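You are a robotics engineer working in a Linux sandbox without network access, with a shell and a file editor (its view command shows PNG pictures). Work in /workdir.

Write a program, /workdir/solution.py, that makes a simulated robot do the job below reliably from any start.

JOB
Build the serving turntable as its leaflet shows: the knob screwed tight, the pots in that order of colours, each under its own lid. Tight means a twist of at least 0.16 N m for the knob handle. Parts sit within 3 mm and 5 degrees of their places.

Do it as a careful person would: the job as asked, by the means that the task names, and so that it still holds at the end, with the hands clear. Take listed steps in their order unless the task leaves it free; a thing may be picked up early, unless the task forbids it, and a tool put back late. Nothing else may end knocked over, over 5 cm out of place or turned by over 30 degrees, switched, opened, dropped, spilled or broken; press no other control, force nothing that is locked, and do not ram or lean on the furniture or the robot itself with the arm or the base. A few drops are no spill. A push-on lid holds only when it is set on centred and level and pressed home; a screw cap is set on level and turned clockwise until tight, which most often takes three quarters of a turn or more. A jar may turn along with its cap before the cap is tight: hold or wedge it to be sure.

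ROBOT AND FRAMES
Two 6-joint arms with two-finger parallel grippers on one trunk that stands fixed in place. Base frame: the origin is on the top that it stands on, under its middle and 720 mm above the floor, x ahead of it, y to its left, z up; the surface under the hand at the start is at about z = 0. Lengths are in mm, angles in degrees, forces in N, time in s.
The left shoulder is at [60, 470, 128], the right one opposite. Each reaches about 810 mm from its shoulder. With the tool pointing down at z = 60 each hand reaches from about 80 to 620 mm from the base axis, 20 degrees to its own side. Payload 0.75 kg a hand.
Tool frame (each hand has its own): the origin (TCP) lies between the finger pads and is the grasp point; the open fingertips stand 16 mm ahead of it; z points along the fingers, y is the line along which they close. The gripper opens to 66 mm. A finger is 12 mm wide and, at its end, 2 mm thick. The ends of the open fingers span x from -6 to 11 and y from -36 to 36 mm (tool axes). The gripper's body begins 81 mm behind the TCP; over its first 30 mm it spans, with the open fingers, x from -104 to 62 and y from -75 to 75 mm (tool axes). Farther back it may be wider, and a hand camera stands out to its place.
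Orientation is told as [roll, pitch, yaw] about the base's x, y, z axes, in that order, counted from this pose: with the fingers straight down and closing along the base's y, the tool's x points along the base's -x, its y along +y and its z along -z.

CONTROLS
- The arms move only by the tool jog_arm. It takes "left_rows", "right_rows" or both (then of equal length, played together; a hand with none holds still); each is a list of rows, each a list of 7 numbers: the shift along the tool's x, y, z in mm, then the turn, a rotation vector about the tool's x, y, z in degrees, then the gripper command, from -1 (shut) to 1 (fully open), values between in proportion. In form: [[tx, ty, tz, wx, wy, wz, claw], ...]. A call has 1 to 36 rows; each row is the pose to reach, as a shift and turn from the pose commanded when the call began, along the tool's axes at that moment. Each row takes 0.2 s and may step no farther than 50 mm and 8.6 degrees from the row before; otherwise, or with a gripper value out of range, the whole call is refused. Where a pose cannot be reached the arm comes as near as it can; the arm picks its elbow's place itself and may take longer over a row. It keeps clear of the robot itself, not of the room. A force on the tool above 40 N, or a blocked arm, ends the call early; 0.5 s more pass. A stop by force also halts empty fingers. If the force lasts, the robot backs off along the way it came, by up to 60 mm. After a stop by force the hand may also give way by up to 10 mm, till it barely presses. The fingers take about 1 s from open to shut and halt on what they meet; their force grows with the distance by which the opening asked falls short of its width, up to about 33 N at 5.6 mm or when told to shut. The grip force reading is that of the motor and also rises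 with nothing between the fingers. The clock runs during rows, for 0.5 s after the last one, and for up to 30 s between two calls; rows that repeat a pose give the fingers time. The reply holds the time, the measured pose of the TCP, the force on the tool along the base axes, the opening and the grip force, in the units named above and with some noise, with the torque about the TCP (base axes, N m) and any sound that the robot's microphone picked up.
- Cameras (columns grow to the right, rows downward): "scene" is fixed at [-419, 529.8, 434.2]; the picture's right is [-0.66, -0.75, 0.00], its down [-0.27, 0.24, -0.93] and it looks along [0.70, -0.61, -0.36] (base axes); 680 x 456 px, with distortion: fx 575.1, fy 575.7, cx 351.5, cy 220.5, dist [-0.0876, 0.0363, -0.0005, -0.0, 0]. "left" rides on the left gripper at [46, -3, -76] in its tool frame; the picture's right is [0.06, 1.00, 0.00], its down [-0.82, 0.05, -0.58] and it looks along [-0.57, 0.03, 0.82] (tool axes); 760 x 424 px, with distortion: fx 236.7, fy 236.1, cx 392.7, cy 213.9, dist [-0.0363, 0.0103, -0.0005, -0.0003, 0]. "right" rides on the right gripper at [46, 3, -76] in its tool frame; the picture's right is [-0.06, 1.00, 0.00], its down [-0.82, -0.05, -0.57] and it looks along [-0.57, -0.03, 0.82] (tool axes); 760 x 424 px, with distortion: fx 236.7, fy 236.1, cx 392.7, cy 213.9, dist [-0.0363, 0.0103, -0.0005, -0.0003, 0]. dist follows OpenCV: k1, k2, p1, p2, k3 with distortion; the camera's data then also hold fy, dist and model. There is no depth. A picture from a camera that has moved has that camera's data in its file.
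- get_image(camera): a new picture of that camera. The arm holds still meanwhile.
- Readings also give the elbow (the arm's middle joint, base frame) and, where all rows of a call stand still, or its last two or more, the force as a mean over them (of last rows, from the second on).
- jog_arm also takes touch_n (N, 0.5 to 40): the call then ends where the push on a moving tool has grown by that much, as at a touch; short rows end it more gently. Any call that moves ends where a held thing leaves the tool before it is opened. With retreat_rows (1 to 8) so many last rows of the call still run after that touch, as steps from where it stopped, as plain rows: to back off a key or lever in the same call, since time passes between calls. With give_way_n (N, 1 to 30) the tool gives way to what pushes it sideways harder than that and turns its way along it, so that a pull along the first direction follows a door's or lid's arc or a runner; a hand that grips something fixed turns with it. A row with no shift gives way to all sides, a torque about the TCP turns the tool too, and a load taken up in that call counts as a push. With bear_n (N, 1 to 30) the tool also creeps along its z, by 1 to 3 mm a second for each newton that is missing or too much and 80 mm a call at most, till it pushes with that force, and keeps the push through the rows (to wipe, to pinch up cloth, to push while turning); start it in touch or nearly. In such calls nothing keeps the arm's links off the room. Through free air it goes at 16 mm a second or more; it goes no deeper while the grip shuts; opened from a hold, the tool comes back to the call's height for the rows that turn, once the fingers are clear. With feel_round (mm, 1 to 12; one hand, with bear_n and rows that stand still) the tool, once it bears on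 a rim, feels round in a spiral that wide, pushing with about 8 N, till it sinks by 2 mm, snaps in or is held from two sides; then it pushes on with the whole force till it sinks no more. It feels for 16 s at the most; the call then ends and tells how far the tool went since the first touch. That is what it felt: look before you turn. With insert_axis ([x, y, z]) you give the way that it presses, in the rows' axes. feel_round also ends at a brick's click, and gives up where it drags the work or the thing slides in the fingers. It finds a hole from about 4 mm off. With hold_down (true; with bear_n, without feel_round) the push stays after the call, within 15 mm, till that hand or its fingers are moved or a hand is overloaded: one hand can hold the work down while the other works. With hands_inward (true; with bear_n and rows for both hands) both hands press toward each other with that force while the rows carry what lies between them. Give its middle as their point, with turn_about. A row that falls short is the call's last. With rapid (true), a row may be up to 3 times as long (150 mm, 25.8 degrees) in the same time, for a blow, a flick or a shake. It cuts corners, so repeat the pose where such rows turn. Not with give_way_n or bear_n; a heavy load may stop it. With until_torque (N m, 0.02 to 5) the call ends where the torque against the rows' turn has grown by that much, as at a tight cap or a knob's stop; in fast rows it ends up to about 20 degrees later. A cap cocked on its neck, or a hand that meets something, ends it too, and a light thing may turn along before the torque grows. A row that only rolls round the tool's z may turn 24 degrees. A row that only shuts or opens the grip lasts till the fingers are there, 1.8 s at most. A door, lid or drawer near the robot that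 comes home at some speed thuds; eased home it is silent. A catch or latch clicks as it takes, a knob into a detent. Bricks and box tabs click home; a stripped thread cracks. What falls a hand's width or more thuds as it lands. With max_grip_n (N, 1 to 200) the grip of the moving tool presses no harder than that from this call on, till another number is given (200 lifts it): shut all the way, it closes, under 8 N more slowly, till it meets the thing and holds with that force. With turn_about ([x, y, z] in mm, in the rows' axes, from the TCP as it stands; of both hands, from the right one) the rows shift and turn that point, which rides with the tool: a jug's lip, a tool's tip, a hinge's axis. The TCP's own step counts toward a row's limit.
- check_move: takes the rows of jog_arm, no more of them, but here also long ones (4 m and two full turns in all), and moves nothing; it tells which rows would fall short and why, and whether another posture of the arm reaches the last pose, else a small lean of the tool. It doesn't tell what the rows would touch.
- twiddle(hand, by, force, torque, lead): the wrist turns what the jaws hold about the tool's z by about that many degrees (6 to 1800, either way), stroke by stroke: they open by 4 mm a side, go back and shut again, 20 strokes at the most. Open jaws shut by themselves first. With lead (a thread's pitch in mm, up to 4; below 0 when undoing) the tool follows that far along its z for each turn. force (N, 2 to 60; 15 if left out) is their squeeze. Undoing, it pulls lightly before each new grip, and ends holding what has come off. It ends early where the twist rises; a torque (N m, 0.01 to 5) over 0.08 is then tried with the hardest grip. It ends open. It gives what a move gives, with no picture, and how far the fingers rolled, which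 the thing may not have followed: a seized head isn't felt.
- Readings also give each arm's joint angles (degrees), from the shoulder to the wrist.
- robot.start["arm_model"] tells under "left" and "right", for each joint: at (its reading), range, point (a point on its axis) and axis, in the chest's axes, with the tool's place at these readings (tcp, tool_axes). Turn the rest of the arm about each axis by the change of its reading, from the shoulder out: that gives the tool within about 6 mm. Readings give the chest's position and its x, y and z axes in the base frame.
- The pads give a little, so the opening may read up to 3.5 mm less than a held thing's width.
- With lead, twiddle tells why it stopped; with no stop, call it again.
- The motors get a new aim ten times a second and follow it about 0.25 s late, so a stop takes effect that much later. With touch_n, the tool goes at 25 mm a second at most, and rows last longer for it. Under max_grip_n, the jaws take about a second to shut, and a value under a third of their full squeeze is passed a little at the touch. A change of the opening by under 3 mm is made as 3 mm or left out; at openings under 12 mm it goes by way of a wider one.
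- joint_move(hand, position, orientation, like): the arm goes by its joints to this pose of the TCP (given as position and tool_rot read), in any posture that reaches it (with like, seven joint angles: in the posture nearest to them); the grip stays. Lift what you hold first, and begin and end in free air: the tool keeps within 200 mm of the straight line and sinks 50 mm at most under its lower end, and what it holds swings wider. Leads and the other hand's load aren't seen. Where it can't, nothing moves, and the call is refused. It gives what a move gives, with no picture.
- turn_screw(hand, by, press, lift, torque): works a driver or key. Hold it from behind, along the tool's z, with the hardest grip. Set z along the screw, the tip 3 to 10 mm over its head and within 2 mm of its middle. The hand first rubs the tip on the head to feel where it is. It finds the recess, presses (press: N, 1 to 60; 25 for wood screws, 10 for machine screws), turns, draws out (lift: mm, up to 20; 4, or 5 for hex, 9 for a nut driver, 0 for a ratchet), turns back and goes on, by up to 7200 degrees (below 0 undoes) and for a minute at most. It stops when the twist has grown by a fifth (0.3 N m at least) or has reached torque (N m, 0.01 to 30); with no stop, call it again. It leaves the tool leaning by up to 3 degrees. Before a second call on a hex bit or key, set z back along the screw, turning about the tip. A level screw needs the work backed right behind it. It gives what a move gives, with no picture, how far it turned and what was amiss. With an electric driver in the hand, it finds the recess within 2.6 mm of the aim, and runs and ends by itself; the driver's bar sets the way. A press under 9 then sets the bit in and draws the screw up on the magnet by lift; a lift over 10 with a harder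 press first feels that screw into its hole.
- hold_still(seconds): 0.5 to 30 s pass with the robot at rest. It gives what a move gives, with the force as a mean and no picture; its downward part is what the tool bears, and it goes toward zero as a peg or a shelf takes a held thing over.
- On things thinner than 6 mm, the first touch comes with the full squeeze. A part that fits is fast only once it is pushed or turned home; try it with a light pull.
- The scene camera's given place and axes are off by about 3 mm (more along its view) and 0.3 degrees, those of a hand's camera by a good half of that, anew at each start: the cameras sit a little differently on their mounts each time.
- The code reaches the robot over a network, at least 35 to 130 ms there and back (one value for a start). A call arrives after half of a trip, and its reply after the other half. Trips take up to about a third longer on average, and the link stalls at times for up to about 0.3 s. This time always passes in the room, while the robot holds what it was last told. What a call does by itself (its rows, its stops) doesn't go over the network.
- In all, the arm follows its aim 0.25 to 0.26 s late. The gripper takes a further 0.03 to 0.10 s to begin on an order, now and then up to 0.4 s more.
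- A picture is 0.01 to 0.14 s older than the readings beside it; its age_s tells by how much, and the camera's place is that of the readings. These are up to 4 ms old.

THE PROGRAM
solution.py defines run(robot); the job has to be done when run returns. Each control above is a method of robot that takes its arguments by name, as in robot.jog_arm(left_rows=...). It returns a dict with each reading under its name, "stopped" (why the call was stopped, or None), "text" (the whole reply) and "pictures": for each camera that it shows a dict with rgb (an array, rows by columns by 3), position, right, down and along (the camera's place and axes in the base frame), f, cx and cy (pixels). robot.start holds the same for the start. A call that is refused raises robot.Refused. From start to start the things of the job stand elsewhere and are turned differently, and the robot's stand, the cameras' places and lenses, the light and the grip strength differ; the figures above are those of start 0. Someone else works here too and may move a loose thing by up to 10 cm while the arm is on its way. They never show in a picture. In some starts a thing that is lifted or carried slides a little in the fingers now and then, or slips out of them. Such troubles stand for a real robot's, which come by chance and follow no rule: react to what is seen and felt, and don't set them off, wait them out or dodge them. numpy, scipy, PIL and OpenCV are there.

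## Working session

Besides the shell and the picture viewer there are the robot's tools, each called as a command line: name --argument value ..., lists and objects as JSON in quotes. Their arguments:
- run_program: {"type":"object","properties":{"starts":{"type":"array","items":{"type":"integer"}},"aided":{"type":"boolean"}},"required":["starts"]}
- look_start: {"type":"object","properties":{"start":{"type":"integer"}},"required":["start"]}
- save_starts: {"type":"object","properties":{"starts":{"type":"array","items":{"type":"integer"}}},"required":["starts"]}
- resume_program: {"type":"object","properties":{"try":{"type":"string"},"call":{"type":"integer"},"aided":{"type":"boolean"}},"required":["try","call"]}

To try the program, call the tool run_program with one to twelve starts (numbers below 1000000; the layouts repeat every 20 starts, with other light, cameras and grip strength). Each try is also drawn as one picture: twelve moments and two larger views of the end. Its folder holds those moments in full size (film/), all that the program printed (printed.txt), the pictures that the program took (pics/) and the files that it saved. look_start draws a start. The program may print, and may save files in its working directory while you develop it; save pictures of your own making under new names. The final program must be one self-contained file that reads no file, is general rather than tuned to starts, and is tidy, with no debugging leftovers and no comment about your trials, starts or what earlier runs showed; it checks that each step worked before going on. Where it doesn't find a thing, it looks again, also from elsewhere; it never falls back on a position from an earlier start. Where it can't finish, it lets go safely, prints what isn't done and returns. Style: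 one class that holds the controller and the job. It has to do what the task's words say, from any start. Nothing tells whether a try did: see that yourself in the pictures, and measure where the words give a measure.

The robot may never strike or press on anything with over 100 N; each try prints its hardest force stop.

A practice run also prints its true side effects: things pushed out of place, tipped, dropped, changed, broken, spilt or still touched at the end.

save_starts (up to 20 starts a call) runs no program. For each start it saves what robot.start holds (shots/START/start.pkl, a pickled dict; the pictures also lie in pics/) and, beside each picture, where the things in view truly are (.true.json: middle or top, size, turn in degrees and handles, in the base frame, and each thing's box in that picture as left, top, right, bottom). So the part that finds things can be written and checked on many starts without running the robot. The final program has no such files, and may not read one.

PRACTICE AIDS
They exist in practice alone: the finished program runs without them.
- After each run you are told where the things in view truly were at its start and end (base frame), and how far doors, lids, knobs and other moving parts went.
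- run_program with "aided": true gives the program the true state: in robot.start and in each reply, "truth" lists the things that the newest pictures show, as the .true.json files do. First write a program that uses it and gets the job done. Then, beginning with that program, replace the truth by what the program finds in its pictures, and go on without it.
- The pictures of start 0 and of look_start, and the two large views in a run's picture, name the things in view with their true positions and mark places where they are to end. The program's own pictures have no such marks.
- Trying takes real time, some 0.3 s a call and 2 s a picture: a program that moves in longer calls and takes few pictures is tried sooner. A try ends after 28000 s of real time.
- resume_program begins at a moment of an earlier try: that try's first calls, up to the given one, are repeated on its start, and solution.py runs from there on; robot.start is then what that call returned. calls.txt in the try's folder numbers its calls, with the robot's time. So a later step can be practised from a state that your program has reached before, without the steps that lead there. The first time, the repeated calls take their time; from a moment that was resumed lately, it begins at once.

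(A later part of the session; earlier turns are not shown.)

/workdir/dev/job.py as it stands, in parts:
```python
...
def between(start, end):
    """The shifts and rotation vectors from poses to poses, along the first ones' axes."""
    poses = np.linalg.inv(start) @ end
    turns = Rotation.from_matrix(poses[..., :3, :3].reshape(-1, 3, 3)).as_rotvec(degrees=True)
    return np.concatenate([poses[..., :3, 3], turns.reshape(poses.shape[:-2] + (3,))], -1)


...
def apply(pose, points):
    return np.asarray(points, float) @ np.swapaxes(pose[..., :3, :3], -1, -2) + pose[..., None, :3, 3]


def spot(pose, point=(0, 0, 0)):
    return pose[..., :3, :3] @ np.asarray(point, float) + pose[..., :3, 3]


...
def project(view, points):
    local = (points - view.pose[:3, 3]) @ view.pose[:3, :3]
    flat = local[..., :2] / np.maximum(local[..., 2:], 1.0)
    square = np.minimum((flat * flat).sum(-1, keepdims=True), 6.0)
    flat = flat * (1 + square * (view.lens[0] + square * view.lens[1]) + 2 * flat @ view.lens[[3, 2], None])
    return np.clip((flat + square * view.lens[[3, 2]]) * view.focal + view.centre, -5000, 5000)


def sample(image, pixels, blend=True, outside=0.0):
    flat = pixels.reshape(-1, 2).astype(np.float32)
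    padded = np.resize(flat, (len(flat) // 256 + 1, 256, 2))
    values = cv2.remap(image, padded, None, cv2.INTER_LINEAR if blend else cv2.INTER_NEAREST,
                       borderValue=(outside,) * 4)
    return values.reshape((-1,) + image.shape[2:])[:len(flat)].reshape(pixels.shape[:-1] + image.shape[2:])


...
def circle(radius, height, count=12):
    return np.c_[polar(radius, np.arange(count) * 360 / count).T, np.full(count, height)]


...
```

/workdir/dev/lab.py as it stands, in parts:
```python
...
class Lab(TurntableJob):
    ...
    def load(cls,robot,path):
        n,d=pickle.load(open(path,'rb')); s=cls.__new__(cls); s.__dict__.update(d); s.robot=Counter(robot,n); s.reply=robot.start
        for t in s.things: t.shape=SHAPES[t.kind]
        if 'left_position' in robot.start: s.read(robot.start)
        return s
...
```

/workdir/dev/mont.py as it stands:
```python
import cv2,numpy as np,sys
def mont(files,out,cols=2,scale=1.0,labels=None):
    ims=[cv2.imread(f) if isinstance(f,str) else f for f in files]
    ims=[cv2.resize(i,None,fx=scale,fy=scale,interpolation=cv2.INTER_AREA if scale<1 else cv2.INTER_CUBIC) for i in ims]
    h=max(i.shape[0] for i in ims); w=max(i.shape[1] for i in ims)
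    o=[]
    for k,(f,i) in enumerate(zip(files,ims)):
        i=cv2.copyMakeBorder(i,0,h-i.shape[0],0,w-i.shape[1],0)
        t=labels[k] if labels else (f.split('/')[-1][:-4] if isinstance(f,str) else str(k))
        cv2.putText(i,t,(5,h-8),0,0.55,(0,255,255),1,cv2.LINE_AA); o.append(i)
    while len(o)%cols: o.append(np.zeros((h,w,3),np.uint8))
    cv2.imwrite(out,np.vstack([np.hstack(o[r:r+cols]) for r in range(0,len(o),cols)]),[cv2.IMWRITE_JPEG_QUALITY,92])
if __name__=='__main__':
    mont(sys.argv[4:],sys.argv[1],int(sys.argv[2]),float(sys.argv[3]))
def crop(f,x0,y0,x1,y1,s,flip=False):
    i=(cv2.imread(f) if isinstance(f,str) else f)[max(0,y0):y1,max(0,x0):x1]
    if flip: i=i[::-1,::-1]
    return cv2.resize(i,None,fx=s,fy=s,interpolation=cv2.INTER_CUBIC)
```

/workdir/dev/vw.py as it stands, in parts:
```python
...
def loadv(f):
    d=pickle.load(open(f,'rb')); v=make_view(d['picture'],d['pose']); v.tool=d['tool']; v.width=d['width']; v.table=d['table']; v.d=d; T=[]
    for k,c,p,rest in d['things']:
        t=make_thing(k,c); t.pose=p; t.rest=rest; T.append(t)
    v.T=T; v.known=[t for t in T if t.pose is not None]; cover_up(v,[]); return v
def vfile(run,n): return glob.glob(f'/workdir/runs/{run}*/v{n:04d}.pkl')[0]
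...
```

```bash
cd /workdir; cat dev/parts/e_room.py dev/parts/f_job.py
```

```text
# ---------------------------------------------------------------- room for the hand

# Cylinders (x, y, radius, top) that are always there: the table, the robot's pole and the arms' feet.
FIXTURES = [(0, 0, 5000, 0), (0, 0, 48, 70), (-10, 0, 32, 600), (60, 470, 62, 180), (60, -470, 62, 180)]
# How each kind is held: the height of the spot on its axis, where that spot lies between the pads, the width there,
# the opening with which it is taken and let go, and how high above its seat it first can touch its host.
GRASPS = {
    'ball': Record(height=10, pad=(3.7, 0, 11.5), width=20, opening=38, entry=10, hover=35),
    'platter': Record(height=31, pad=(4, 0, 0), width=38, opening=60, entry=57, hover=14),
    'knob': Record(height=42, pad=(0, 0, 0), width=32, opening=52, entry=13, hover=25),
    'pot': Record(height=33, pad=(4, 0, 0), width=56, opening=66, entry=10, hover=25),
    'lid': Record(height=25, pad=(3.7, 0, 9), width=16, opening=36, entry=6, hover=35),
}


def block(*spans):
    ticks = [np.linspace(low, high, int(np.ceil((high - low) / 13)) + 1) for low, high in spans]
    return np.stack(np.meshgrid(*ticks), -1).reshape(-1, 3)


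def hand_points(opening):
    """Points that outline a hand: its rail, its camera, the housing opposite that, and its fingers."""
    parts = [block((-28, 28), (-75, 75), (-76, -76)), block((36, 62), (-12, 12), (-66, -66)),
             block((-106, -40), (-24, 24), (-95, -95)), block((-106, -106), (-24, 24), (-150, -110))]
    for z in np.linspace(TIP, -62, 7):
        rise = TIP - z
        finger = block((-2 - rise / 5, 9 + min(rise / 4, 8)), (opening / 2, opening / 2 + 2 + rise / 2), (z, z))
        parts += [finger, finger * (1, -1, 1)]
    return np.vstack(parts)


def gaps(points, things):
    """How far each point is from the nearest fixture or thing; all that lies behind the leaflet counts as solid."""
    nearest = np.full(points.shape[:-1], np.inf)
    for x, y, radius, top in FIXTURES + [(*thing.pose[:2, 3], radius, thing.pose[2, 3] + top)
                                         for thing in things for radius, _, top in thing.shape.solids]:
        aside = np.hypot(points[..., 0] - x, points[..., 1] - y) - radius
        nearest = np.minimum(nearest, np.maximum(aside, points[..., 2] - top))
    for leaflet in (thing for thing in things if thing.kind == 'leaflet'):
        local = (points - spot(leaflet.pose)) @ LEAFLET_SLOPE[:3, :3] - LEAFLET_CORNERS[1]
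        nearest = np.minimum(nearest, np.max([local[..., 0], local[..., 2], points[..., 2] - 265], 0) - 3)
    return nearest


def room(tools, opening, things):
    """How much room a hand has to spare at each pose, allowing more for its body than for its fingertips."""
    points = hand_points(opening)
    return (gaps(apply(tools, points), things) - 0.1 * (TIP - points[:, 2])).min(-1)


def grip_for(kind, lean):
    """Where a part is to lie in the frame of a hand that takes it leaning."""
    grasp = GRASPS[kind]
    tip_aside = 0.06 * lean if kind == 'ball' else 0.0
    return shift(*grasp.pad) @ shift(x=tip_aside) @ np.linalg.inv(shift(z=grasp.height) @ attitude(0, lean))


def tool_for(point, heading, grip):
    """The pose of a hand that faces a heading and has the part in its grip standing level on a point."""
    hold = np.linalg.inv(grip)
    return shift(*point) @ turn(z=heading - bearing(-hold[:3, 0])) @ hold


def headings_for(arm, point, grip, opening, rise, things):
    """The costs and headings, cheapest first, with which an arm can hold a part on a point and lift it from there."""
    turns = np.arange(-140, 141, 10)
    headings = turns + bearing(point - arm.shoulder)
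    tools = np.array([tool_for(point, heading, grip) for heading in headings])
    spare = REACH - np.maximum(stretch(arm, tools), stretch(arm, shift(z=rise) @ tools))
    turns, headings, tools, spare = (column[spare > 0] for column in (turns, headings, tools, spare))
    free = room(tools, opening, things)
    costs = (turns / 60) ** 2 + np.maximum(8 - free, 0) ** 2 / 6 + np.maximum(15 - spare, 0) / 10
    return sorted((cost, heading) for cost, heading, gap in zip(costs, headings, free) if gap > -3)


def within_reach(arm, pose):
    """A pose, drawn toward the shoulder as far as the arm's reach asks."""
    inward = polar(-2, bearing(spot(pose, WRIST) - arm.shoulder))
    for _ in range(150):
        if stretch(arm, pose) > REACH:
            pose = shift(*inward) @ pose
    return pose


def crossing(arm, start, end, pace):
    """Poses between two postures: the wrist goes straight, and the hand turns as the joints would turn it."""
    first, last = spot(actual(arm, start), WRIST), spot(actual(arm, end), WRIST)
    shares = eased(max(np.linalg.norm(last - first), 5 * np.abs(end - start).max()) / pace)[:, None]
    poses = actual(arm, start + shares * (end - start))
    poses[:, :3, 3] += first + shares * (last - first) - spot(poses, WRIST)
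    return poses


def route(arm, goal, things):
    """The poses of the lowest way to a goal that leaves room for the hand and its load: up, across and down."""
    start = actual(arm, arm.joints)
    load = np.zeros((0, 3))
    if arm.held:
        radius = arm.held.shape.solids[0][0]
        load = apply(arm.grip, np.vstack([circle(ring, 0, 12 + int(ring / 2)) for ring in np.arange(radius, 0, -9)]))
    low, high = sorted([start[2, 3], goal[2, 3]])
    best, most = None, -np.inf
    for level in np.append(low, np.arange(high, high + 160, 10)):
        corners = [within_reach(arm, shift(z=max(0, level - pose[2, 3])) @ pose) for pose in (start, goal)]
        ends = [posture(arm, corner) for corner in corners]
        if ends[0] is None or ends[1] is None:
            continue
        tools = crossing(arm, *ends, 8)
        free = min(room(tools, max(arm.width, arm.opening), things).min(),
                   gaps(apply(tools, load), things).min(initial=np.inf))
        if free > most + 1:
            most, best = free, [*line(start, corners[0], 25), *crossing(arm, *ends, 36), *line(corners[1], goal, 25)]
        if free > 10:
            break
    return best if most > -3 else None


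# ---------------------------------------------------------------- the job

# Hand poses (x, y, z, heading) of the left arm, mirrored for the right one, that together overlook its half.
LOOKOUTS = [(270, 70, 230, -20), (410, 240, 230, 0), (280, 300, 240, 0), (140, 210, 270, 0), (170, 100, 220, -30),
            (230, 430, 260, 0), (390, 400, 220, 0), (370, 130, 210, -10), (170, 300, 160, -20), (340, 330, 160, -20)]
PARK = (270, 390, 230, -10)
# Hand poses (distance from the base's axis, z, lean, roll) from which an arm is calibrated.
CHECKS = [(80, 185, 15, 0), (85, 170, 15, 45), (85, 170, 15, -45), (125, 140, 30, 0), (110, 130, 0, 0)]
LEANS = (0, 10, 20, 30, 40)
PLATTER_SEAT, KNOB_SEAT, POT_SEAT, LID_SEAT, BALL_SEAT = 42.0, 44.0, 8.2, 36.0, 22.0


class Unfinished(Exception):
    """The job can't go on."""


class Setback(Exception):
    """A step has to be begun again."""


class TurntableJob:
    def __init__(self, robot):
        self.robot = robot
        self.left, self.right = self.arms = [make_arm(robot.start, name) for name in ('left', 'right')]
        self.leaflet = make_thing('leaflet', 'printed brown')
        self.base = make_thing('base', 'dark brown')
        self.balls = [make_thing('ball', 'steel', 11.0) for _ in RINGS]
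        self.platter = make_thing('platter', 'brown')
        self.knob = make_thing('knob', 'brown')
        self.pots = {colour: make_thing('pot', colour) for colour in POT_COLOURS}
        self.lids = {colour: make_thing('lid', colour) for colour in POT_COLOURS}
        self.things = [self.base, self.leaflet, self.platter, *self.pots.values(), *self.lids.values(), self.knob,
                       *self.balls]
        self.order = None
        self.sightings, self.stays = [], []
        self.reply = None
        self.read(robot.start)

    # ------------------------------------------------------------ moving

    def read(self, reply):
        self.reply = reply
        for arm in self.arms:
            joints = np.array(reply[arm.name + '_joint angles'])[JOINTS]
            arm.joints = solve(reported, arm, read_pose(reply, arm.name), joints)
            arm.width = reply[arm.name + '_grip_width']

    def sync(self, arm):
        """Makes the pose from which rows are counted a known one again: the one that holds the arm where it is."""
        aim = arm.joints + arm.lag.mean(0) * leverage(arm, arm.joints)
        pose = reported(arm, aim)
        angles = Rotation.from_matrix((pose @ FINGERS_DOWN)[:3, :3]).as_euler('xyz', degrees=True)
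        self.read(self.robot.joint_move(hand=arm.name, position=spot(pose).tolist(), orientation=angles.tolist(),
                                        like=np.insert(arm.joints, 2, 0).tolist()))
        arm.aim = aim

    def play(self, arm, aims, **options):
        """Sends aims for the joints as rows, and tells whether all of them ran."""
        steps = [arm.aim]
        for aim in aims:
            way = between(*reported(arm, np.array([steps[-1], aim])))
            count = 1 + int(max(np.linalg.norm(way[:3]) / 45, np.linalg.norm(way[3:]) / 8))
            steps.extend(np.linspace(steps[-1], aim, count + 1)[1:])
        for first in range(1, len(steps), 36):
            chunk = np.array(steps[first:first + 36])
            rows = np.c_[between(reported(arm, arm.aim), reported(arm, chunk)),
                         np.full(len(chunk), 2 * arm.opening / OPEN - 1)]
            self.read(self.robot.jog_arm(**{arm.name + '_rows': rows.tolist()}, **options))
            arm.aim = chunk[-1]
            if self.reply['stopped'] or 'out of reach' in self.reply['text']:
                self.sync(arm)
                return False
        return True

    def drive(self, arm, poses, learn=0.4, **options):
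        """Takes the tool through true poses, aiming each joint past them by as much as it has been trailing."""
        start = goal = turned = arm.joints
        aims = []
        for pose in poses:
            goal = solve(actual, arm, pose, goal)
            moving = np.abs(goal - turned) > 0.03
            arm.sense, turned = np.where(moving, goal > turned, arm.sense), np.where(moving, goal, turned)
            aims.append(goal + arm.lag[arm.sense, range(6)] * leverage(arm, goal))
        arm.parked = False
        if not self.play(arm, aims + aims[-1:], **options):
            return False
        miss = np.clip((goal - arm.joints) / leverage(arm, goal), -0.8, 0.8)
        arm.lag[arm.sense, range(6)] += learn * miss * (np.abs(goal - start) > 0.03)
        return True

    def move(self, arm, goal, pace=10, **options):
        return self.drive(arm, line(actual(arm, arm.joints), goal, pace), **options)

    def travel(self, arm, goal):
        other = self.arms[arm is self.left]
        if not other.parked and not other.held:
            self.park(other)
        self.go(arm, goal)

    def go(self, arm, goal):
        poses = route(arm, goal, self.obstacles())
        if poses is None:
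            raise Setback(f'the {arm.name} hand finds no clear way')
        if not self.drive(arm, poses):
            raise Setback(f'the {arm.name} hand was stopped on its way')

    def park(self, arm):
        self.go(arm, station(arm, *PARK))
        arm.parked = True

    def settle(self, arm, goal, tolerance=0.35):
        """Nudges the tool until it stands over a goal, leaving alone what is already near enough."""
        for _ in range(6):
            now, aim = actual(arm, arm.joints), goal.copy()
            if np.linalg.norm(between(now, goal)[3:]) < 0.7:
                aim[:3, :3] = now[:3, :3]
            if abs(now[2, 3] - goal[2, 3]) < max(1.2, tolerance):
                aim[2, 3] = now[2, 3]
            if np.abs(between(now, aim)).max() < tolerance:
                break
            self.move(arm, aim, learn=0.3)

    def set_opening(self, arm, opening):
        arm.opening = opening
        self.play(arm, [arm.aim])

    # ------------------------------------------------------------ seeing

    def obstacles(self):
        held = [arm.held for arm in self.arms]
        return [thing for thing in self.things if thing.pose is not None and not any(thing is one for one in held)]

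    def look(self, arm):
        picture = self.robot.get_image(camera=arm.name)['pictures'][arm.name]
        arm.joints = solve(reported, arm, camera_pose(picture) @ np.linalg.inv(arm.given_mount), arm.joints)
        view = make_view(picture, None)
        view.arm, view.joints, view.width = arm, arm.joints, arm.width
        self.orient(view)
        arm.table = view.table = table_shade(view, arm.table)
        return view

    def orient(self, view):
        view.tool = actual(view.arm, view.joints)
        view.pose = view.tool @ true_mount(view.arm)
        for arm in self.arms:
            if arm.held:
                arm.held.pose = actual(arm, arm.joints) @ arm.grip

    def measure(self, view, thing, span, spread=(50, 50, 1.5, .3, .3, 20), expected=None):
        if expected is None:
            expected = shift(*view.pose[:2, 3]) @ thing.rest if thing.pose is None else thing.pose
        cover_up(view, [other for other in self.things if other.pose is not None and other is not thing])
        return find(view, thing, expected, span, spread)

    def sight(self, view, thing, span=12):
        """Looks for a thing near where it was, and notes where it is."""
        result = self.measure(view, thing, span)
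        if result:
            if thing.kind in ('base', 'platter', 'pot', 'lid') and not thing.host and convincing(result, 0.65):
                if thing.stay is not None and apart(result.pose, self.stays[thing.stay]) > 7:
                    thing.stay = None
                self.record(view, thing, result)
            self.put(thing, view.pose @ result.relative)
        return result

    def record(self, view, thing, result):
        """Adds a sighting of a thing that stands level at a known height to the calibration."""
        if thing.stay is None:
            thing.stay = len(self.stays)
            self.stays.append(levelled(thing, result.pose))
        result.hand, result.stay, result.joints = int(view.arm is self.right), thing.stay, view.joints
        self.sightings.append(result)
        misses = calibrate(self.arms, self.sightings, self.stays)
        self.orient(view)
        return misses

    def put(self, thing, pose):
        """Notes where a thing is; what sits on it goes along."""
        thing.pose = levelled(thing, pose)
        for other in self.things:
            if other.host is thing:
                self.put(other, thing.pose @ other.seat)

    def calibrate_arm(self, arm):
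        """Finds the errors of an arm's readings from pictures of the base in several postures."""
        base, rough = self.base, (50, 50, 8, 3, 3, 20)
        for lookout in [LOOKOUTS[0], *LOOKOUTS]:
            self.travel(arm, shift(z=max(0, 220 - lookout[2])) @ station(arm, *lookout))
            view, base.stay, count, pictures = self.look(arm), None, len(self.sightings), []
            result = self.measure(view, base, 300, rough)
            if result is None:
                continue
            for check in [None, *CHECKS]:
                if check:
                    distance, height, lean, roll = check
                    heading = bearing(spot(base.pose) - arm.shoulder)
                    pose = shift(*base.pose[:2, 3], height) @ turn(z=heading) @ shift(x=-distance) @ attitude(0, lean)
                    self.travel(arm, within_reach(arm, pose @ turn(z=roll)))
                    view = self.look(arm)
                    result = self.measure(view, base, 45, rough)
                pictures.append(view.picture)
                if result:
                    misses = self.record(view, base, result)
                    self.put(base, self.stays[base.stay])
            if len(self.sightings) - count > 4 and misses[count:].max() < 12:
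                arm.mount = shift(*camera_offset(pictures, arm.given_mount)) @ arm.given_mount
                calibrate(self.arms, self.sightings, self.stays)
                return
            del self.sightings[count:]
            arm.errors = np.zeros_like(arm.errors)
        raise Unfinished('the base was not found')

    def calibrate_arms(self):
        for arm in self.arms:
            self.sync(arm)
        self.calibrate_arm(self.left)
        first = self.base.stay
        self.calibrate_arm(self.right)
        if apart(self.stays[first], self.stays[self.base.stay]) < 35:
            for sighting in self.sightings:
                sighting.stay = first
            self.base.stay = first
            calibrate(self.arms, self.sightings, self.stays)
        self.put(self.base, self.stays[self.base.stay])
        self.base.sure = True

    def scan(self, view, focus=None, refuted=()):
        """Measures again what lies loose, and looks all over the picture for what is missing or has gone."""
        for thing in self.things:
            if thing.host or thing is self.leaflet and thing.sure and self.order:
                continue
            if thing.pose is not None:
                result = self.sight(view, thing)
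                if result and convincing(result):
                    thing.sure = True
                    if thing is self.leaflet:
                        self.order = read_colours(view, result)
                elif thing is focus or not result and plainly_shown(view, thing):
                    thing.pose, thing.sure = None, False
            if thing.pose is None:
                result = self.measure(view, thing, 400)
                if result and result.seen > 0.5 and gaps(spot(result.pose)[None] + (0, 0, 60), self.obstacles()) > -9 \
                        and (convincing(result) or all(apart(result.pose, pose) > 25 for pose in refuted)):
                    self.put(thing, result.pose)

    def overlook(self, point):
        """An arm, and a pose in free air from which its camera has a good view of a point."""
        arm = min(self.arms, key=lambda arm: np.linalg.norm(point - arm.shoulder))
        above = shift(point[0], point[1], 160) @ turn(z=bearing(point - arm.shoulder))
        poses = [within_reach(arm, above @ shift(x=-back) @ attitude(0, back / 6)) for back in (0, 60, 120, 180)]
        return arm, max(poses, key=lambda pose: min(15, room(pose, OPEN, self.obstacles())))

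    def search(self, near=None):
        """Looks from one lookout after the other, and closer at what is doubtful, till every part is found."""
        lookouts = [(arm, station(arm, *lookout)) for lookouts in (LOOKOUTS[:4], LOOKOUTS[4:])
                    for arm in (self.right, self.left) for lookout in lookouts]
        if near is not None:
            lookouts = [self.overlook(near), *sorted(lookouts, key=lambda lookout: apart(lookout[1], shift(*near)))]
        refuted = []
        for count in range(60):
            wanted = [thing for thing in self.things if not thing.sure or thing is self.leaflet and not self.order]
            focus = next((thing for thing in wanted if thing.pose is not None), None)
            if not wanted:
                return
            if focus and (near is not None or count >= 8):
                refuted.append(focus.pose)
                arm, pose = self.overlook(spot(focus.pose))
            elif lookouts:
                focus, (arm, pose) = None, lookouts.pop(0)
            else:
                break
            arm.opening = OPEN
            try:
                self.travel(arm, pose)
            except Setback:
                pass
            self.scan(self.look(arm), focus, refuted)
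        raise Unfinished('not found: ' + ', '.join(thing.name for thing in wanted))

    # ------------------------------------------------------------ taking and setting down

    def plan(self, arm, thing, point):
        """The cost, grip and heading of the best way for an arm to take a thing and set it on a point."""
        grasp = GRASPS[thing.kind]
        others = [other for other in self.obstacles() if other is not thing]
        best = (np.inf, None, None)
        for lean in LEANS:
            if lean / 8 < best[0]:
                grip = grip_for(thing.kind, lean)
                taking = headings_for(arm, spot(thing.pose), grip, grasp.opening, self.hover_rise(thing), others)
                setting = headings_for(arm, point, grip, grasp.opening, grasp.entry + 20, others)
                if taking and setting and taking[0][0] + setting[0][0] + lean / 8 < best[0]:
                    best = (taking[0][0] + setting[0][0] + lean / 8, grip, taking[0][1])
        return best

    @staticmethod
    def hover_rise(thing):
        """How far above its grasp a hand has to be for its fingertips to clear a thing and its neighbours."""
        grasp = GRASPS[thing.kind]
        return max(thing.shape.top + 12, 55 - thing.pose[2, 3]) - grasp.height + TIP - grasp.pad[2]

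    def take(self, arm, thing, point):
        grasp = GRASPS[thing.kind]
        _, grip, heading = self.plan(arm, thing, point)
        if grip is None:
            raise Setback(f'the {thing.name} is out of reach')
        arm.opening = grasp.opening
        self.travel(arm, shift(z=self.hover_rise(thing)) @ tool_for(spot(thing.pose), heading, grip))
        if not self.sight(self.look(arm), thing):
            raise Setback(f'the {thing.name} is not where it was')
        goal = tool_for(spot(thing.pose), heading, grip)
        self.drive(arm, [*line(actual(arm, arm.joints), shift(z=self.hover_rise(thing) - 8) @ goal, 6),
                         *line(shift(z=self.hover_rise(thing) - 8) @ goal, goal, 9)])
        self.settle(arm, goal, 0.8)
        tool = actual(arm, arm.joints)
        self.set_opening(arm, 0.0)
        arm.held, arm.grip, thing.stay = thing, np.linalg.inv(tool) @ thing.pose, None
        arm.grip[1, 3] = 0
        arm.free_lag = arm.lag.copy()
        self.move(arm, shift(z=12) @ actual(arm, arm.joints), 4)
        if abs(arm.width - grasp.width + 1) > 4:
            raise Setback(f'the {thing.name} was not gripped')

    def check_grip(self, view):
        arm = view.arm
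        cover_up(view, [])
        result = find(view, arm.held, view.tool @ arm.grip, 4, (3, 3, 2, 2, 2, 5))
        if result:
            arm.grip = np.linalg.inv(view.tool) @ result.pose
            self.orient(view)
        return result

    def line_up(self, arm, host, seat, heading, rise):
        view = self.look(arm)
        if arm.held.kind != 'ball':
            self.check_grip(view)
        self.sight(view, host, 6)
        goal = tool_for(spot(host.pose @ seat), heading, arm.grip)
        self.move(arm, shift(z=rise) @ goal, 5)
        self.settle(arm, shift(z=rise) @ goal)
        return goal

    def bring(self, arm, host, seat):
        grasp = GRASPS[arm.held.kind]
        point = spot(host.pose @ seat)
        heading = headings_for(arm, point, arm.grip, grasp.opening, grasp.entry + 20, self.obstacles())[0][1]
        self.travel(arm, within_reach(arm, shift(z=grasp.entry + grasp.hover) @ tool_for(point, heading, arm.grip)))
        return heading

    def release(self, arm, host, seat):
        thing = arm.held
        self.set_opening(arm, GRASPS[thing.kind].opening)
        arm.held, arm.lag = None, arm.free_lag
        thing.host, thing.seat, thing.rest = host, seat, shift(z=(host.pose @ seat)[2, 3])
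        self.put(thing, host.pose @ seat)
        self.move(arm, shift(z=self.hover_rise(thing)) @ actual(arm, arm.joints), 8)


def station(arm, x, y, z, heading):
    return within_reach(arm, shift(x, arm.side * y, z) @ attitude(arm.side * heading))


def levelled(thing, pose):
    if thing.kind == 'leaflet':
        return shift(*pose[:2, 3]) @ thing.rest
    return shift(*pose[:2, 3]) @ thing.rest @ turn(z=bearing(pose[:3, 0]))


def convincing(result, support=0.57):
    return result.seen > 0.45 and result.support > support and np.linalg.norm(spot(result.relative)) < 480


def plainly_shown(view, thing):
    """Whether a picture has to show a thing well if it stands where it did."""
    sight_line = spot(view.pose) - spot(thing.pose)
    return np.linalg.norm(sight_line) < min(330, 1.4 * sight_line[2]) \
        and show(view, thing.shape.edges, thing.pose)[3].mean() > 0.85
```

```bash
cd /workdir; cat dev/lab.py dev/vw.py dev/build.py; echo ------; cat dev/exp2.py; echo ------; cat dev/exp3.py; echo ------; cat dev/exp4.py; cat solution.py; ls runs
```

```text
# development harness around the job: logging, overlays, checkpoints
import pickle,sys,time,traceback,copy,os
from job import *
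import job
np.set_printoptions(precision=1,suppress=True,linewidth=220)
class Counter:
    def __init__(s,robot,n=0): s.r=robot; s.n=n; s.start=robot.start; s.Refused=robot.Refused; s.last=None; s.truth={}
    def __getattr__(s,k):
        f=getattr(s.r,k)
        def g(**a):
            s.n+=1; r=f(**a); s.last=r
            if r.get('stopped') or 'reach' in r.get('text',''): print(f'  [{s.n}] {k} STOP',r.get('stopped') or r['text'][-200:])
            elif any(w in r.get('text','').lower() for w in('sound','heard','click','thud')): print(f'  [{s.n}] SOUND',[l for l in r['text'].split('\n') if any(w in l.lower() for w in('sound','heard','click','thud'))])
            return r
        return g
def overlay(v,items):
    im=v.picture['rgb'][...,::-1].copy()
    for edges,P,col in items:
        _,u,_,seen=show(v,edges,P)
        for x in u[seen].round().astype(int): im[min(max(x[1],0),423),min(max(x[0],0),759)]=col
    return im
class Lab(TurntableJob):
    views=[]; verbose=True
    def log(s,*a): print(f'[{s.robot.n}|{s.reply["clock"]:.0f}s]',*a)
    def look(s,arm):
        v=super().look(arm); v.n=s.robot.n; v.truth=s.robot.last.get('truth')
        pickle.dump(dict(picture=v.picture,pose=v.pose,tool=v.tool,width=v.width,table=v.table,arm=arm.name,held=arm.held and arm.held.name,grip=arm.grip,truth=v.truth,things=[(t.kind,t.colour,t.pose,t.rest) for t in s.things]),open(f'v{v.n:04d}.pkl','wb'))
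        return v
    def measure(s,view,thing,span,*a,**k):
        r=super().measure(view,thing,span,*a,**k)
        if s.verbose: s.log('  see',thing.name,'none' if r is None else f'{spot(r.pose)} seen {r.seen:.2f} sup {r.support:.2f} like {r.likeness:.2f}'+(f' d={spot(r.pose)-spot(thing.pose)}' if thing.pose is not None else ''))
        return r
    def check_grip(s,view):
        g=view.arm.grip; r=super().check_grip(view)
        s.log('  grip','none' if r is None else f'{between(g,view.arm.grip)} seen {r.seen:.2f} sup {r.support:.2f} like {r.likeness:.2f} w {view.arm.width}'); return r
    def state(s,arm,goal=None,tag=''):
        T=actual(arm,arm.joints); s.log(tag,'at',spot(T),'' if goal is None else f'err {spot(T)-spot(goal)} rot {between(goal,T)[3:]}','w',arm.width,'F',s.reply[arm.name+'_contact_force'],'T',s.reply[arm.name+'_ft_torque'])
    def save(s,tag):
        d={k:v for k,v in s.__dict__.items() if k not in('robot','reply')}
        for a in s.arms: a.view=None
        pickle.dump((s.robot.n,d),open(f'ck_{tag}.pkl','wb')); print('CHECKPOINT',tag,s.robot.n)
    @classmethod
    def load(cls,robot,path):
        n,d=pickle.load(open(path,'rb')); s=cls.__new__(cls); s.__dict__.update(d); s.robot=Counter(robot,n); s.reply=robot.start
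        for t in s.things: t.shape=SHAPES[t.kind]
        if 'left_position' in robot.start: s.read(robot.start)
        return s
    def summary(s):
        print('order',s.order); print('errors',s.left.errors,s.right.errors)
        print({t.name:None if t.pose is None else tuple(spot(t.pose)[:2].round().astype(int).tolist()) for t in s.things if t.kind!='ball'},[None if t.pose is None else tuple(spot(t.pose)[:2].round().astype(int).tolist()) for t in s.balls])
from lab import *
from mont import *
import glob
def loadv(f):
    d=pickle.load(open(f,'rb')); v=make_view(d['picture'],d['pose']); v.tool=d['tool']; v.width=d['width']; v.table=d['table']; v.d=d; T=[]
    for k,c,p,rest in d['things']:
        t=make_thing(k,c); t.pose=p; t.rest=rest; T.append(t)
    v.T=T; v.known=[t for t in T if t.pose is not None]; cover_up(v,[]); return v
def vfile(run,n): return glob.glob(f'/workdir/runs/{run}*/v{n:04d}.pkl')[0]
def vs(run): return [int(f[-8:-4]) for f in sorted(glob.glob(f'/workdir/runs/{run}*/v*.pkl'))]
def sheet(run,ns,cols=2,scale=1.0,ov=True,box=None):
    ims=[]
    for n in ns:
        v=loadv(vfile(run,n)); im=overlay(v,[(t.shape.edges,t.pose,(255,255,0)) for t in v.known] if ov else [])[::-1,::-1].copy()
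        ims.append(im if box is None else im[box[1]:box[3],box[0]:box[2]].copy())
    mont(ims,'/workdir/view/a.jpg',cols,scale,[str(n) for n in ns])
if __name__=='__main__': sheet(sys.argv[1],[int(x) for x in sys.argv[2:]])
import glob,sys
s=''.join(open(f).read().rstrip('\n')+'\n\n\n' for f in sorted(glob.glob('/workdir/dev/parts/*.py'))).rstrip('\n')+'\n'
open('/workdir/dev/job.py','w').write(s)
if len(sys.argv)>1: open('/workdir/solution.py','w').write(s)
------
from lab import *
def run(robot):
    j=Lab(Counter(robot)); j.verbose=False; t0=time.time()
    j.calibrate_arms(); j.log('calibrated',time.time()-t0); j.search(); j.summary(); j.sync(j.left); j.save('survey'); j.verbose=True
    j.verbose=False; balls(j); j.sync(j.left); j.save('balls'); j.verbose=True; platter(j); j.sync(j.left); j.save('platter')
def balls(j):
    seats=[shift(*r,BALL_SEAT) for r in RINGS]; todo=list(j.balls)
    while seats:
        seat=seats.pop(int(np.argmax([np.linalg.norm(spot(j.base.pose@s)-j.left.shoulder) for s in seats])))
        ball=todo.pop(int(np.argmin([b.pose[1,3] for b in todo]))); point=spot(j.base.pose@seat)
        costs=[j.plan(a,ball,point)[0]+(a is j.right) for a in j.arms]; arm=j.arms[int(np.argmin(costs))]; j.log('ball',arm.name,np.array(costs))
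        j.take(arm,ball,point); pass
        h=j.bring(arm,j.base,seat); goal=j.line_up(arm,j.base,seat,h,7)
        j.release(arm,j.base,seat); v=j.look(arm); j.sight(v,j.base); j.measure(v,ball,6,(50,50,5,.3,.3,20))
def platter(j):
    L,R=j.arms; seat=shift(z=PLATTER_SEAT); point=spot(j.base.pose@seat)
    hd=bearing(point-R.shoulder); j.travel(R,shift(*point[:2],200)@turn(z=hd)@shift(x=-215)@attitude(0,20)); R.parked=True
    own=j.base.pose.copy(); rb=j.measure(j.look(R),j.base,12)
    j.take(L,j.platter,point); j.state(L,tag='taken lean %.0f'%slant(actual(L,L.joints))); j.check_grip(j.look(L)); print(L.lag*10)
    h=j.bring(L,j.base,seat); goal=tool_for(point,h,L.grip); j.state(L,goal,'brought'); j.check_grip(j.look(L)); goal=tool_for(point,h,L.grip)
    for rise in (66,61):
        j.move(L,shift(z=rise)@goal,4); j.settle(L,shift(z=rise)@goal); j.state(L,goal,'over'); print(L.lag*10)
        v=j.look(R); rp=j.measure(v,j.platter,10,(5,5,3,2,2,5)); r2=j.measure(v,j.base,4)
        off=spot(rp.pose)-spot(rb.pose); j.log('right sees offset',off,'tilt',rp.pose[:2,2]*57.3,'left believes',spot(j.platter.pose)-spot(own),j.platter.pose[:2,2]*57.3)
        goal=shift(*((spot(j.platter.pose)-off)-point)[:2])@tool_for(point,h,L.grip)
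    j.settle(L,shift(z=61)@goal); j.sync(L); j.save('over')
    for rise in (52,46,38,20,5,-2):
        j.move(L,shift(z=rise)@goal,3,learn=0); j.state(L,goal,f'rise {rise}')
        if rise in(46,-2): j.measure(j.look(R),j.platter,10,(5,5,3,2,2,5))
        if actual(L,L.joints)[2,3]-goal[2,3]>rise+7: return
    j.release(L,j.base,seat@np.linalg.inv(shift(*spot(j.platter.pose)))@j.platter.pose@turn(z=-bearing(j.base.pose[:3,0]))); j.measure(j.look(L),j.platter,10,(5,5,3,2,2,5))
------
from lab import *
def feel(j,a,r,force):
    ax=(actual(a,a.joints)[:3,:3].T@(0,0,-1)).tolist(); t0=j.reply['clock']
    j.read(j.robot.jog_arm(**{a.name+'_rows':[[0,0,0,0,0,0,2*a.opening/66-1]]*3},bear_n=force,feel_round=r,insert_axis=ax))
    print('   feel %.1fs'%(j.reply['clock']-t0),j.reply['stopped'],[l[:200] for l in j.reply['text'].split('\n') if 'fel' in l.lower() or 'touch' in l.lower()][:2])
def spiral(j,a,top,R=2.4,turns=3):
    n=int(turns*11); P=[shift(*polar(R*np.sqrt((i+1)/n),360*turns*np.sqrt((i+1)/n)),0)@top for i in range(n)]
    j.drive(a,P,learn=0)
def run(robot):
    j=Lab.load(robot,'/workdir/runs/011_start1/ck_over.pkl'); L,R=j.arms
    T=actual(L,L.joints); goal=shift(-1,0.5,-(j.platter.pose[2,3]-42))@T; h=lambda: actual(L,L.joints)[2,3]-goal[2,3]
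    for k in range(12):
        off=polar(1.5,72*k+30*(k//5))*(k>0); g=shift(*off)@goal
        j.move(L,shift(z=52)@goal,6); j.move(L,shift(z=48)@g,3); j.settle(L,shift(z=48)@g)
        j.move(L,shift(z=40)@g,3,learn=0); j.state(L,goal,f'{k} off {off}')
        for n in range(3):
            if h()<42.5: break
            spiral(j,L,shift(z=40)@g); j.state(L,goal,'   spiral')
        if h()<42.5:
            j.move(L,shift(z=28)@goal,4,learn=0); j.state(L,goal,'   deeper')
            if k==0: goal=shift(*(spot(actual(L,L.joints))-spot(goal))[:2])@goal
    j.move(L,shift(z=-2)@goal,6,learn=0); j.state(L,goal,'seated')
    j.release(L,j.base,np.linalg.inv(j.base.pose)@shift(*j.base.pose[:2,3],42)@turn(z=bearing(j.platter.pose[:3,0]))); j.measure(j.look(L),j.platter,10,(5,5,3,2,2,5)); j.sync(L); j.save('platter')
------
from lab import *
from exp3 import spiral
def run(robot):
    j=Lab.load(robot,'/workdir/runs/013_start1/ck_platter.pkl'); L,R=j.arms; R.parked=False
    j.things=[t for t in j.things if t.kind!='ball']
    seat=shift(z=KNOB_SEAT); point=spot(j.platter.pose@seat)
    j.take(R,j.knob,point); j.state(R,tag='taken lean %.0f'%slant(actual(R,R.joints))); j.look(R)
    h=bearing(point-R.shoulder)+110
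    j.travel(R,within_reach(R,shift(z=40)@tool_for(point,h,R.grip)))
    v=j.look(R); j.sight(v,j.platter,8); point=spot(j.platter.pose@seat); goal=tool_for(point,h,R.grip)
    j.move(R,shift(z=17)@goal,5); j.settle(R,shift(z=17)@goal); j.state(R,goal,'over'); v=j.look(R); j.sight(v,j.platter,8); j.sync(R); j.save('knobover')
    for z in(12,8,4,0):
        j.move(R,shift(z=z)@goal,3,learn=0); j.state(R,goal,f'z{z}')
        if actual(R,R.joints)[2,3]-goal[2,3]>z+3: break
    j.look(R); z=actual(R,R.joints)[2,3]-goal[2,3]
    for k in range(5):
        for d in range(0,220,55):
            P=[shift(z=z-3)@tool_for(point,h-d-a,R.grip) for a in np.linspace(0,55,9)[1:]]
            ok=j.drive(R,P,learn=0,until_torque=0.25); z=actual(R,R.joints)[2,3]-goal[2,3]; j.state(R,shift(z=0)@tool_for(point,h-d-55,R.grip),f'stroke {k} {d+55} lag6 {R.aim[5]-R.joints[5]:.2f}')
            if not ok: break
        j.set_opening(R,44); v=j.look(R); j.measure(v,j.platter,8)
        if not ok: break
        j.drive(R,[shift(z=z)@tool_for(point,h-a,R.grip) for a in np.linspace(220,0,30)]); j.settle(R,shift(z=z)@goal); j.set_opening(R,0)
    R.held=None; j.move(R,shift(z=30)@actual(R,R.joints)); j.look(R)
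import sys; sys.path.insert(0,'/workdir/dev')
import exp5
def run(robot): exp5.run(robot)
002_start1
003_start0
004_start0
005_start0
005_start3
005_start5
006_start1
006_start22
007_start106
007_start119
008_start203
008_start205
008_start208
008_start209
008_start215
008_start217
009_start1
010_start1
011_start1
012_start1
013_start1
014_start1
015_start1
```

View /workdir/start0/pics/000_scene.png

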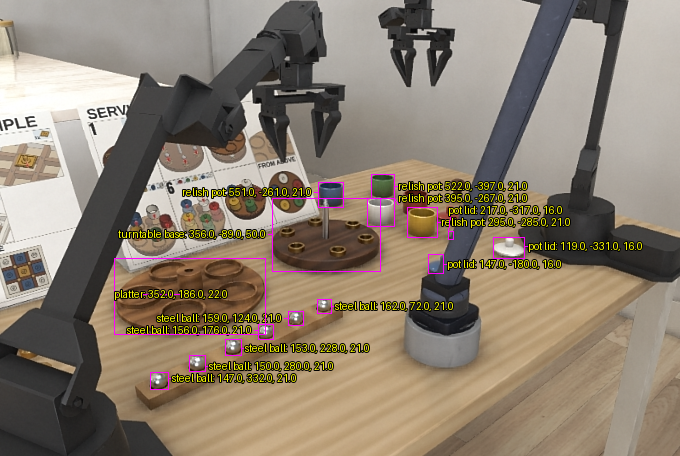

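```bash
cd /workdir; ls runs/014_start1 runs/014_start1/film | head -60; cat runs/014_start1/printed.txt | cut -c1-220; ls view
```

```text
runs/014_start1:
calls.txt
ck_knobover.pkl
film
film.png
pics
printed.txt
solution.py
v0355.pkl
v0365.pkl
v0368.pkl
v0376.pkl
v0380.pkl
v0386.pkl
v0400.pkl
v0414.pkl
v0422.pkl
v0436.pkl
v0446.pkl

runs/014_start1/film:
00_368s.png
01_387s.png
02_408s.png
03_459s.png
04_484s.png
05_510s.png
06_537s.png
07_566s.png
08_596s.png
09_664s.png
10_699s.png
11_732s.png
[355|573s]   see knob [ 511.4 -364.    -2.1] seen 1.00 sup 0.79 like 0.48 d=[ 2.7 -1.1 -2.1]
[364|584s] taken lean 0 at [ 507.6 -362.4   50.8]  w 30.4 F [-0.1, -0.6, -4.1] T [0.08, -0.17, 0.0]
[368|594s]   see platter [343.3 -14.1  41.6] seen 0.41 sup 0.86 like 0.65 d=[-0.1  2.2 -0.4]
[375|602s] over at [344.1 -14.7 145.7] err [-0.3 -0.5 18.8] rot [-0.1 -0.   0.3] w 30.4 F [0.1, 0.9, 1.6] T [-0.19, 0.05, 0.0]
[376|602s]   see platter [343.4 -14.   41.6] seen 0.37 sup 0.86 like 0.62 d=[ 0.   0.1 -0.4]
CHECKPOINT knobover 377
[378|605s] z12 at [344.  -15.2 140.5] err [-0.4 -0.9 13.6] rot [0.2 0.1 0.4] w 30.7 F [6.2, 10.7, 3.4] T [-0.18, 0.18, 0.01]
[379|606s] z8 at [345.  -15.5 139.7] err [ 0.6 -1.3 12.8] rot [0.5 0.4 0.3] w 30.7 F [1.7, 1.9, 10.8] T [-0.25, 0.17, -0.01]
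[381|609s] stroke 0 55 lag6 0.25 at [343.8 -16.  138.8] err [-0.  -1.  11.9] rot [ 0.2 -0.2 -0.1] w 30.4 F [-2.1, -1.8, -3.3] T [0.1, -0.11, 0.02]
[382|611s] stroke 0 110 lag6 0.20 at [341.6 -15.2 137.1] err [-1.3 -0.1 10.2] rot [ 0.2 -0.4 -0.3] w 30.4 F [4.8, 6.7, 1.2] T [-0.1, 0.03, 0.03]
[383|614s] stroke 0 165 lag6 0.39 at [342.9 -14.9 136. ] err [ 0.6 -0.7  9.1] rot [-0.1 -0.4 -0.3] w 30.7 F [-5.4, -10.1, 0.5] T [0.06, -0.1, 0.07]
[384|616s] stroke 0 220 lag6 0.56 at [342.9 -15.  135.8] err [ 0.3 -1.7  8.9] rot [ 0.  -0.1 -0.4] w 30.7 F [-7.1, -11.9, 0.1] T [0.27, -0.25, 0.01]
[386|617s]   see platter [342.3 -14.2  41.3] seen 0.41 sup 0.79 like 0.63 d=[-1.  -0.2 -0.7]
[395|635s] stroke 1 55 lag6 0.41 at [343.6 -16.5 135. ] err [-0.3 -1.5  8.1] rot [ 0.2 -0.2 -0.2] w 30.7 F [-6.4, -6.2, -8.6] T [0.22, -0.22, 0.06]
[396|637s] stroke 1 110 lag6 -0.01 at [340.2 -14.  134.9] err [-2.6  1.1  8. ] rot [-0.  -0.3 -0.1] w 30.7 F [5.7, 7.7, 1.0] T [-0.2, 0.06, 0.02]
[397|640s] stroke 1 165 lag6 0.31 at [339.3 -11.1 134.5] err [-3.   3.2  7.6] rot [-0.2 -0.2 -0.6] w 30.7 F [-9.1, -14.8, 0.1] T [0.21, -0.13, 0.01]
[398|642s] stroke 1 220 lag6 0.16 at [340.1  -9.3 134. ] err [-2.5  4.   7.1] rot [-0.5  0.3 -0.4] w 30.4 F [-0.3, 1.3, -0.3] T [0.03, -0.03, 0.07]
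[400|643s]   see platter [341.7 -10.3  41.5] seen 0.39 sup 0.80 like 0.63 d=[-1.7  3.6 -0.5]
[409|660s] stroke 2 55 lag6 0.24 at [342.7 -14.4 132.2] err [-1.2  0.6  5.3] rot [ 0.5 -0.4 -0.2] w 29.6 F [6.3, 12.5, 1.8] T [-0.31, 0.3, 0.06]
[410|664s] stroke 2 110 lag6 0.18 at [339.4 -14.  132. ] err [-3.4  1.   5.1] rot [-0.  -0.5 -0.4] w 29.6 F [0.1, 0.2, -4.6] T [0.13, -0.16, 0.05]
[411|666s] stroke 2 165 lag6 0.31 at [338.  -11.6 131.6] err [-4.3  2.7  4.7] rot [-0.3 -0.1 -0.7] w 29.6 F [-6.7, -9.1, 0.1] T [-0.45, 0.08, 0.06]
[412|669s] stroke 2 220 lag6 0.06 at [339.1  -8.7 131.4] err [-3.5  4.6  4.5] rot [-0.5  0.3 -0.5] w 29.4 F [-0.4, 2.0, -0.1] T [-0.03, -0.02, 0.09]
[414|670s]   see platter [341.3 -11.4  41.5] seen 0.41 sup 0.80 like 0.65 d=[-2.   2.6 -0.5]
[417|681s] stroke 3 55 lag6 0.23 at [342.1 -15.1 131.1] err [-1.8 -0.1  4.2] rot [ 0.2 -0.2 -0.2] w 29.4 F [-1.3, 1.1, -0.1] T [0.23, -0.37, 0.06]
[418|683s] stroke 3 110 lag6 0.39 at [339.7 -14.1 130.6] err [-3.1  0.9  3.7] rot [-0.  -0.1 -0.6] w 29.4 F [2.1, 5.2, 1.5] T [-0.08, -0.04, 0.04]
[419|686s] stroke 3 165 lag6 0.53 at [337.7 -11.1 130.1] err [-4.6  3.1  3.2] rot [-0.5 -0.1 -0.9] w 29.4 F [-10.7, -13.0, 0.0] T [0.12, -0.15, 0.04]
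[420|688s] stroke 3 220 lag6 0.46 at [339.  -8. 130.] err [-3.6  5.3  3.1] rot [-0.6  0.4 -0.9] w 29.1 F [-3.6, -1.6, -0.2] T [-0.03, -0.01, 0.07]
[422|689s]   see platter [342.  -10.1  41.4] seen 0.41 sup 0.80 like 0.66 d=[-1.4  3.9 -0.6]
[431|707s] stroke 4 55 lag6 0.68 at [340.8 -16.6 129.7] err [-3.1 -1.5  2.8] rot [-0.1 -0.2 -0.7] w 29.1 F [-4.4, -4.3, 0.0] T [0.21, -0.42, 0.03]
[432|709s] stroke 4 110 lag6 0.22 at [336.9 -14.8 129.5] err [-6.   0.2  2.6] rot [-0.1  0.  -0.7] w 29.1 F [0.7, 2.2, -2.4] T [-0.12, 0.32, 0.0]
[433|712s] stroke 4 165 lag6 0.34 at [335.7 -11.5 128.9] err [-6.6  2.7  2. ] rot [-0.6  0.  -0.9] w 28.9 F [-6.9, -6.5, 0.1] T [-0.34, -0.05, 0.03]
[434|714s] stroke 4 220 lag6 0.39 at [337.3  -8.  128.8] err [-5.3  5.3  1.9] rot [-0.6  0.6 -1. ] w 28.9 F [-1.1, 2.6, 1.7] T [-0.03, -0.11, 0.09]
[436|715s]   see platter [339.7 -10.7  41.4] seen 0.41 sup 0.80 like 0.57 d=[-3.7  3.3 -0.6]
a.jpg
a.png
b.jpg
ball.png
knob.png
lid.png
m_left_0.jpg
m_left_10.jpg
m_right_0.jpg
m_right_10.jpg
m_scene_0.jpg
m_scene_10.jpg
```

```bash
cd /workdir/dev; python vw.py 014 355 365 376 446; cat ../runs/014_start1/calls.txt | tail -5
```

```text
442 727.5 s jog_arm
443 728.5 s jog_arm
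444 729.7 s jog_arm
445 731.4 s jog_arm
446 731.5 s get_image
```

View /workdir/view/a.jpg

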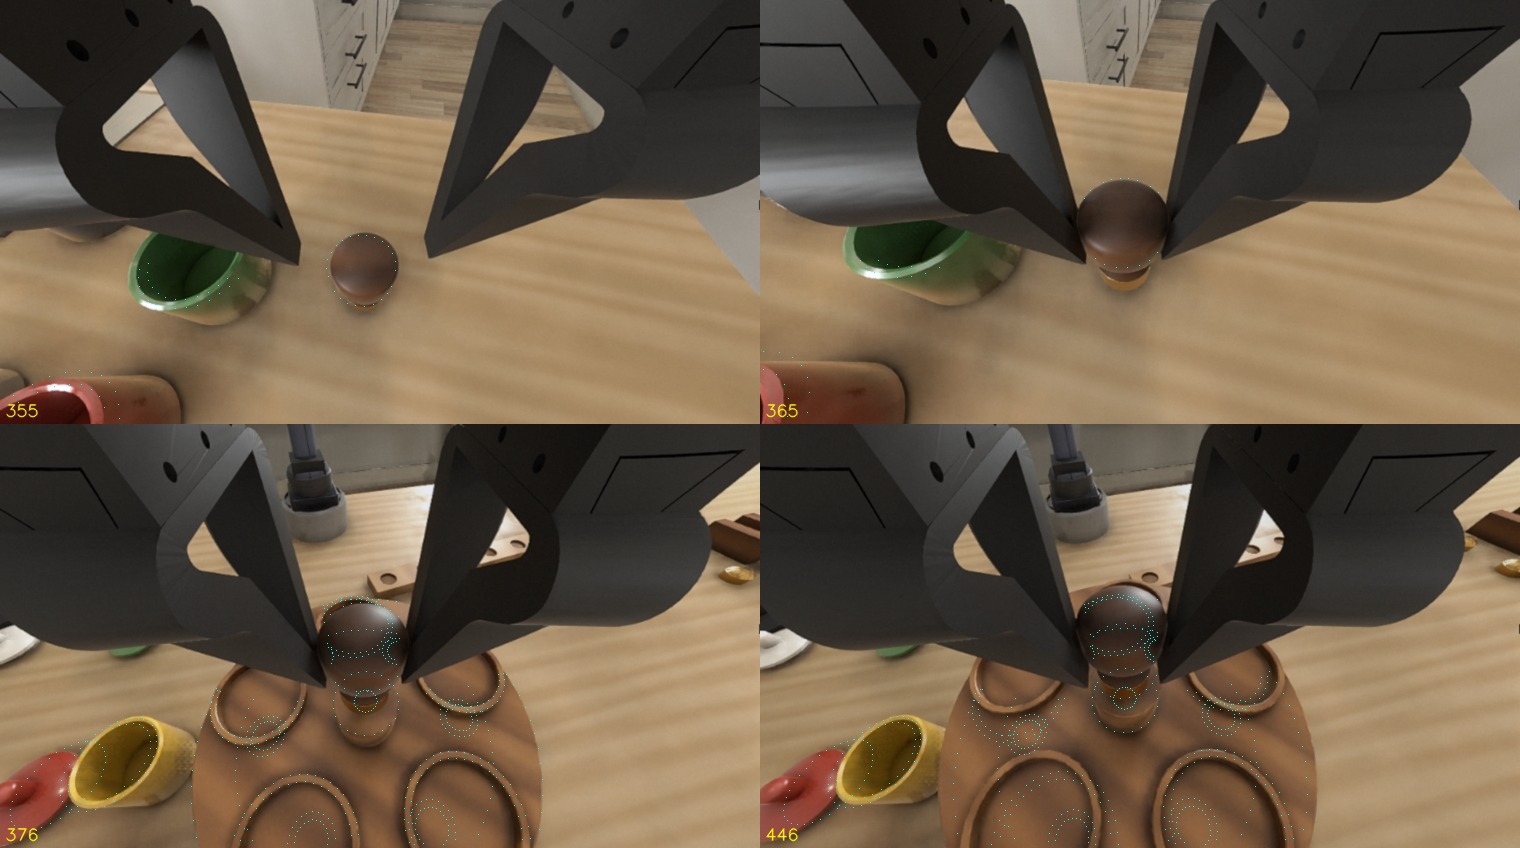

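```bash
cd /workdir/dev; cat > k1.py <<'E'
from vw import *
ims=[]
for n in (355,365,376,380,386,436):
    v=loadv(vfile('014',n)); k=[t for t in v.T if t.kind=='knob'][0]
    p=project(v,apply(k.pose,[(0,0,30)]))[0].astype(int)
    sk=apply(k.pose,k.shape.skin); print(n,(sample(v.shades,project(v,sk))-v.table).mean(0).round(2).tolist(), spot(k.pose), between(v.tool,k.pose))
    im=v.picture['rgb'][...,::-1][p[1]-70:p[1]+70,p[0]-70:p[0]+70]
    im=cv2.resize(im,None,fx=3.5,fy=3.5,interpolation=cv2.INTER_CUBIC)
    for r,z in ((16,35),(16,46),(11,0),(11,8)):
        for q in (project(v,apply(k.pose,circle(r,z,40)))-p+70.5)*3.5: cv2.circle(im,tuple(q.astype(int).tolist()),1,(255,255,0),-1)
    ims.append(im[::-1,::-1].copy())
mont(ims,'/workdir/view/a.jpg',3,1.0,['']*6)
E
python k1.py; python -c "
import json,glob
for f in glob.glob('/workdir/shots/1/pics/*true.json')+glob.glob('/workdir/shots/1/*true.json'):
    for t in (lambda d: d if isinstance(d,list) else d.get('things',d))(json.load(open(f))):
        if 'knob' in str(t): print(t)
"
```

```text
355 [0.09000000357627869, 0.07999999821186066, -0.6100000143051147] [ 508.6 -362.9    0. ] [  3.    1.8  77.3 -19.8 178.4  -0.2]
365 [0.07000000029802322, 0.10999999940395355, -0.8799999952316284] [ 508.5 -362.7   10. ] [  -1.    -0.    40.9   20.3 -178.8   -0.2]
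376 [0.03999999910593033, 0.12999999523162842, -0.8999999761581421] [343.1 -14.3 104.8] [  -1.    -0.    40.9   20.3 -178.8   -0.2]
380 [0.03999999910593033, 0.12999999523162842, -0.9100000262260437] [344.7 -14.6  99.1] [  -1.     0.    40.9   20.3 -178.8   -0.2]
386 [0.12999999523162842, 0.05000000074505806, -0.7699999809265137] [341.9 -15.5  91. ] [  -1.     0.    40.9   20.3 -178.8   -0.2]
436 [0.12999999523162842, 0.03999999910593033, -0.699999988079071] [340.1 -12.7  84.1] [  -1.     0.    40.9   20.3 -178.8   -0.2]
```

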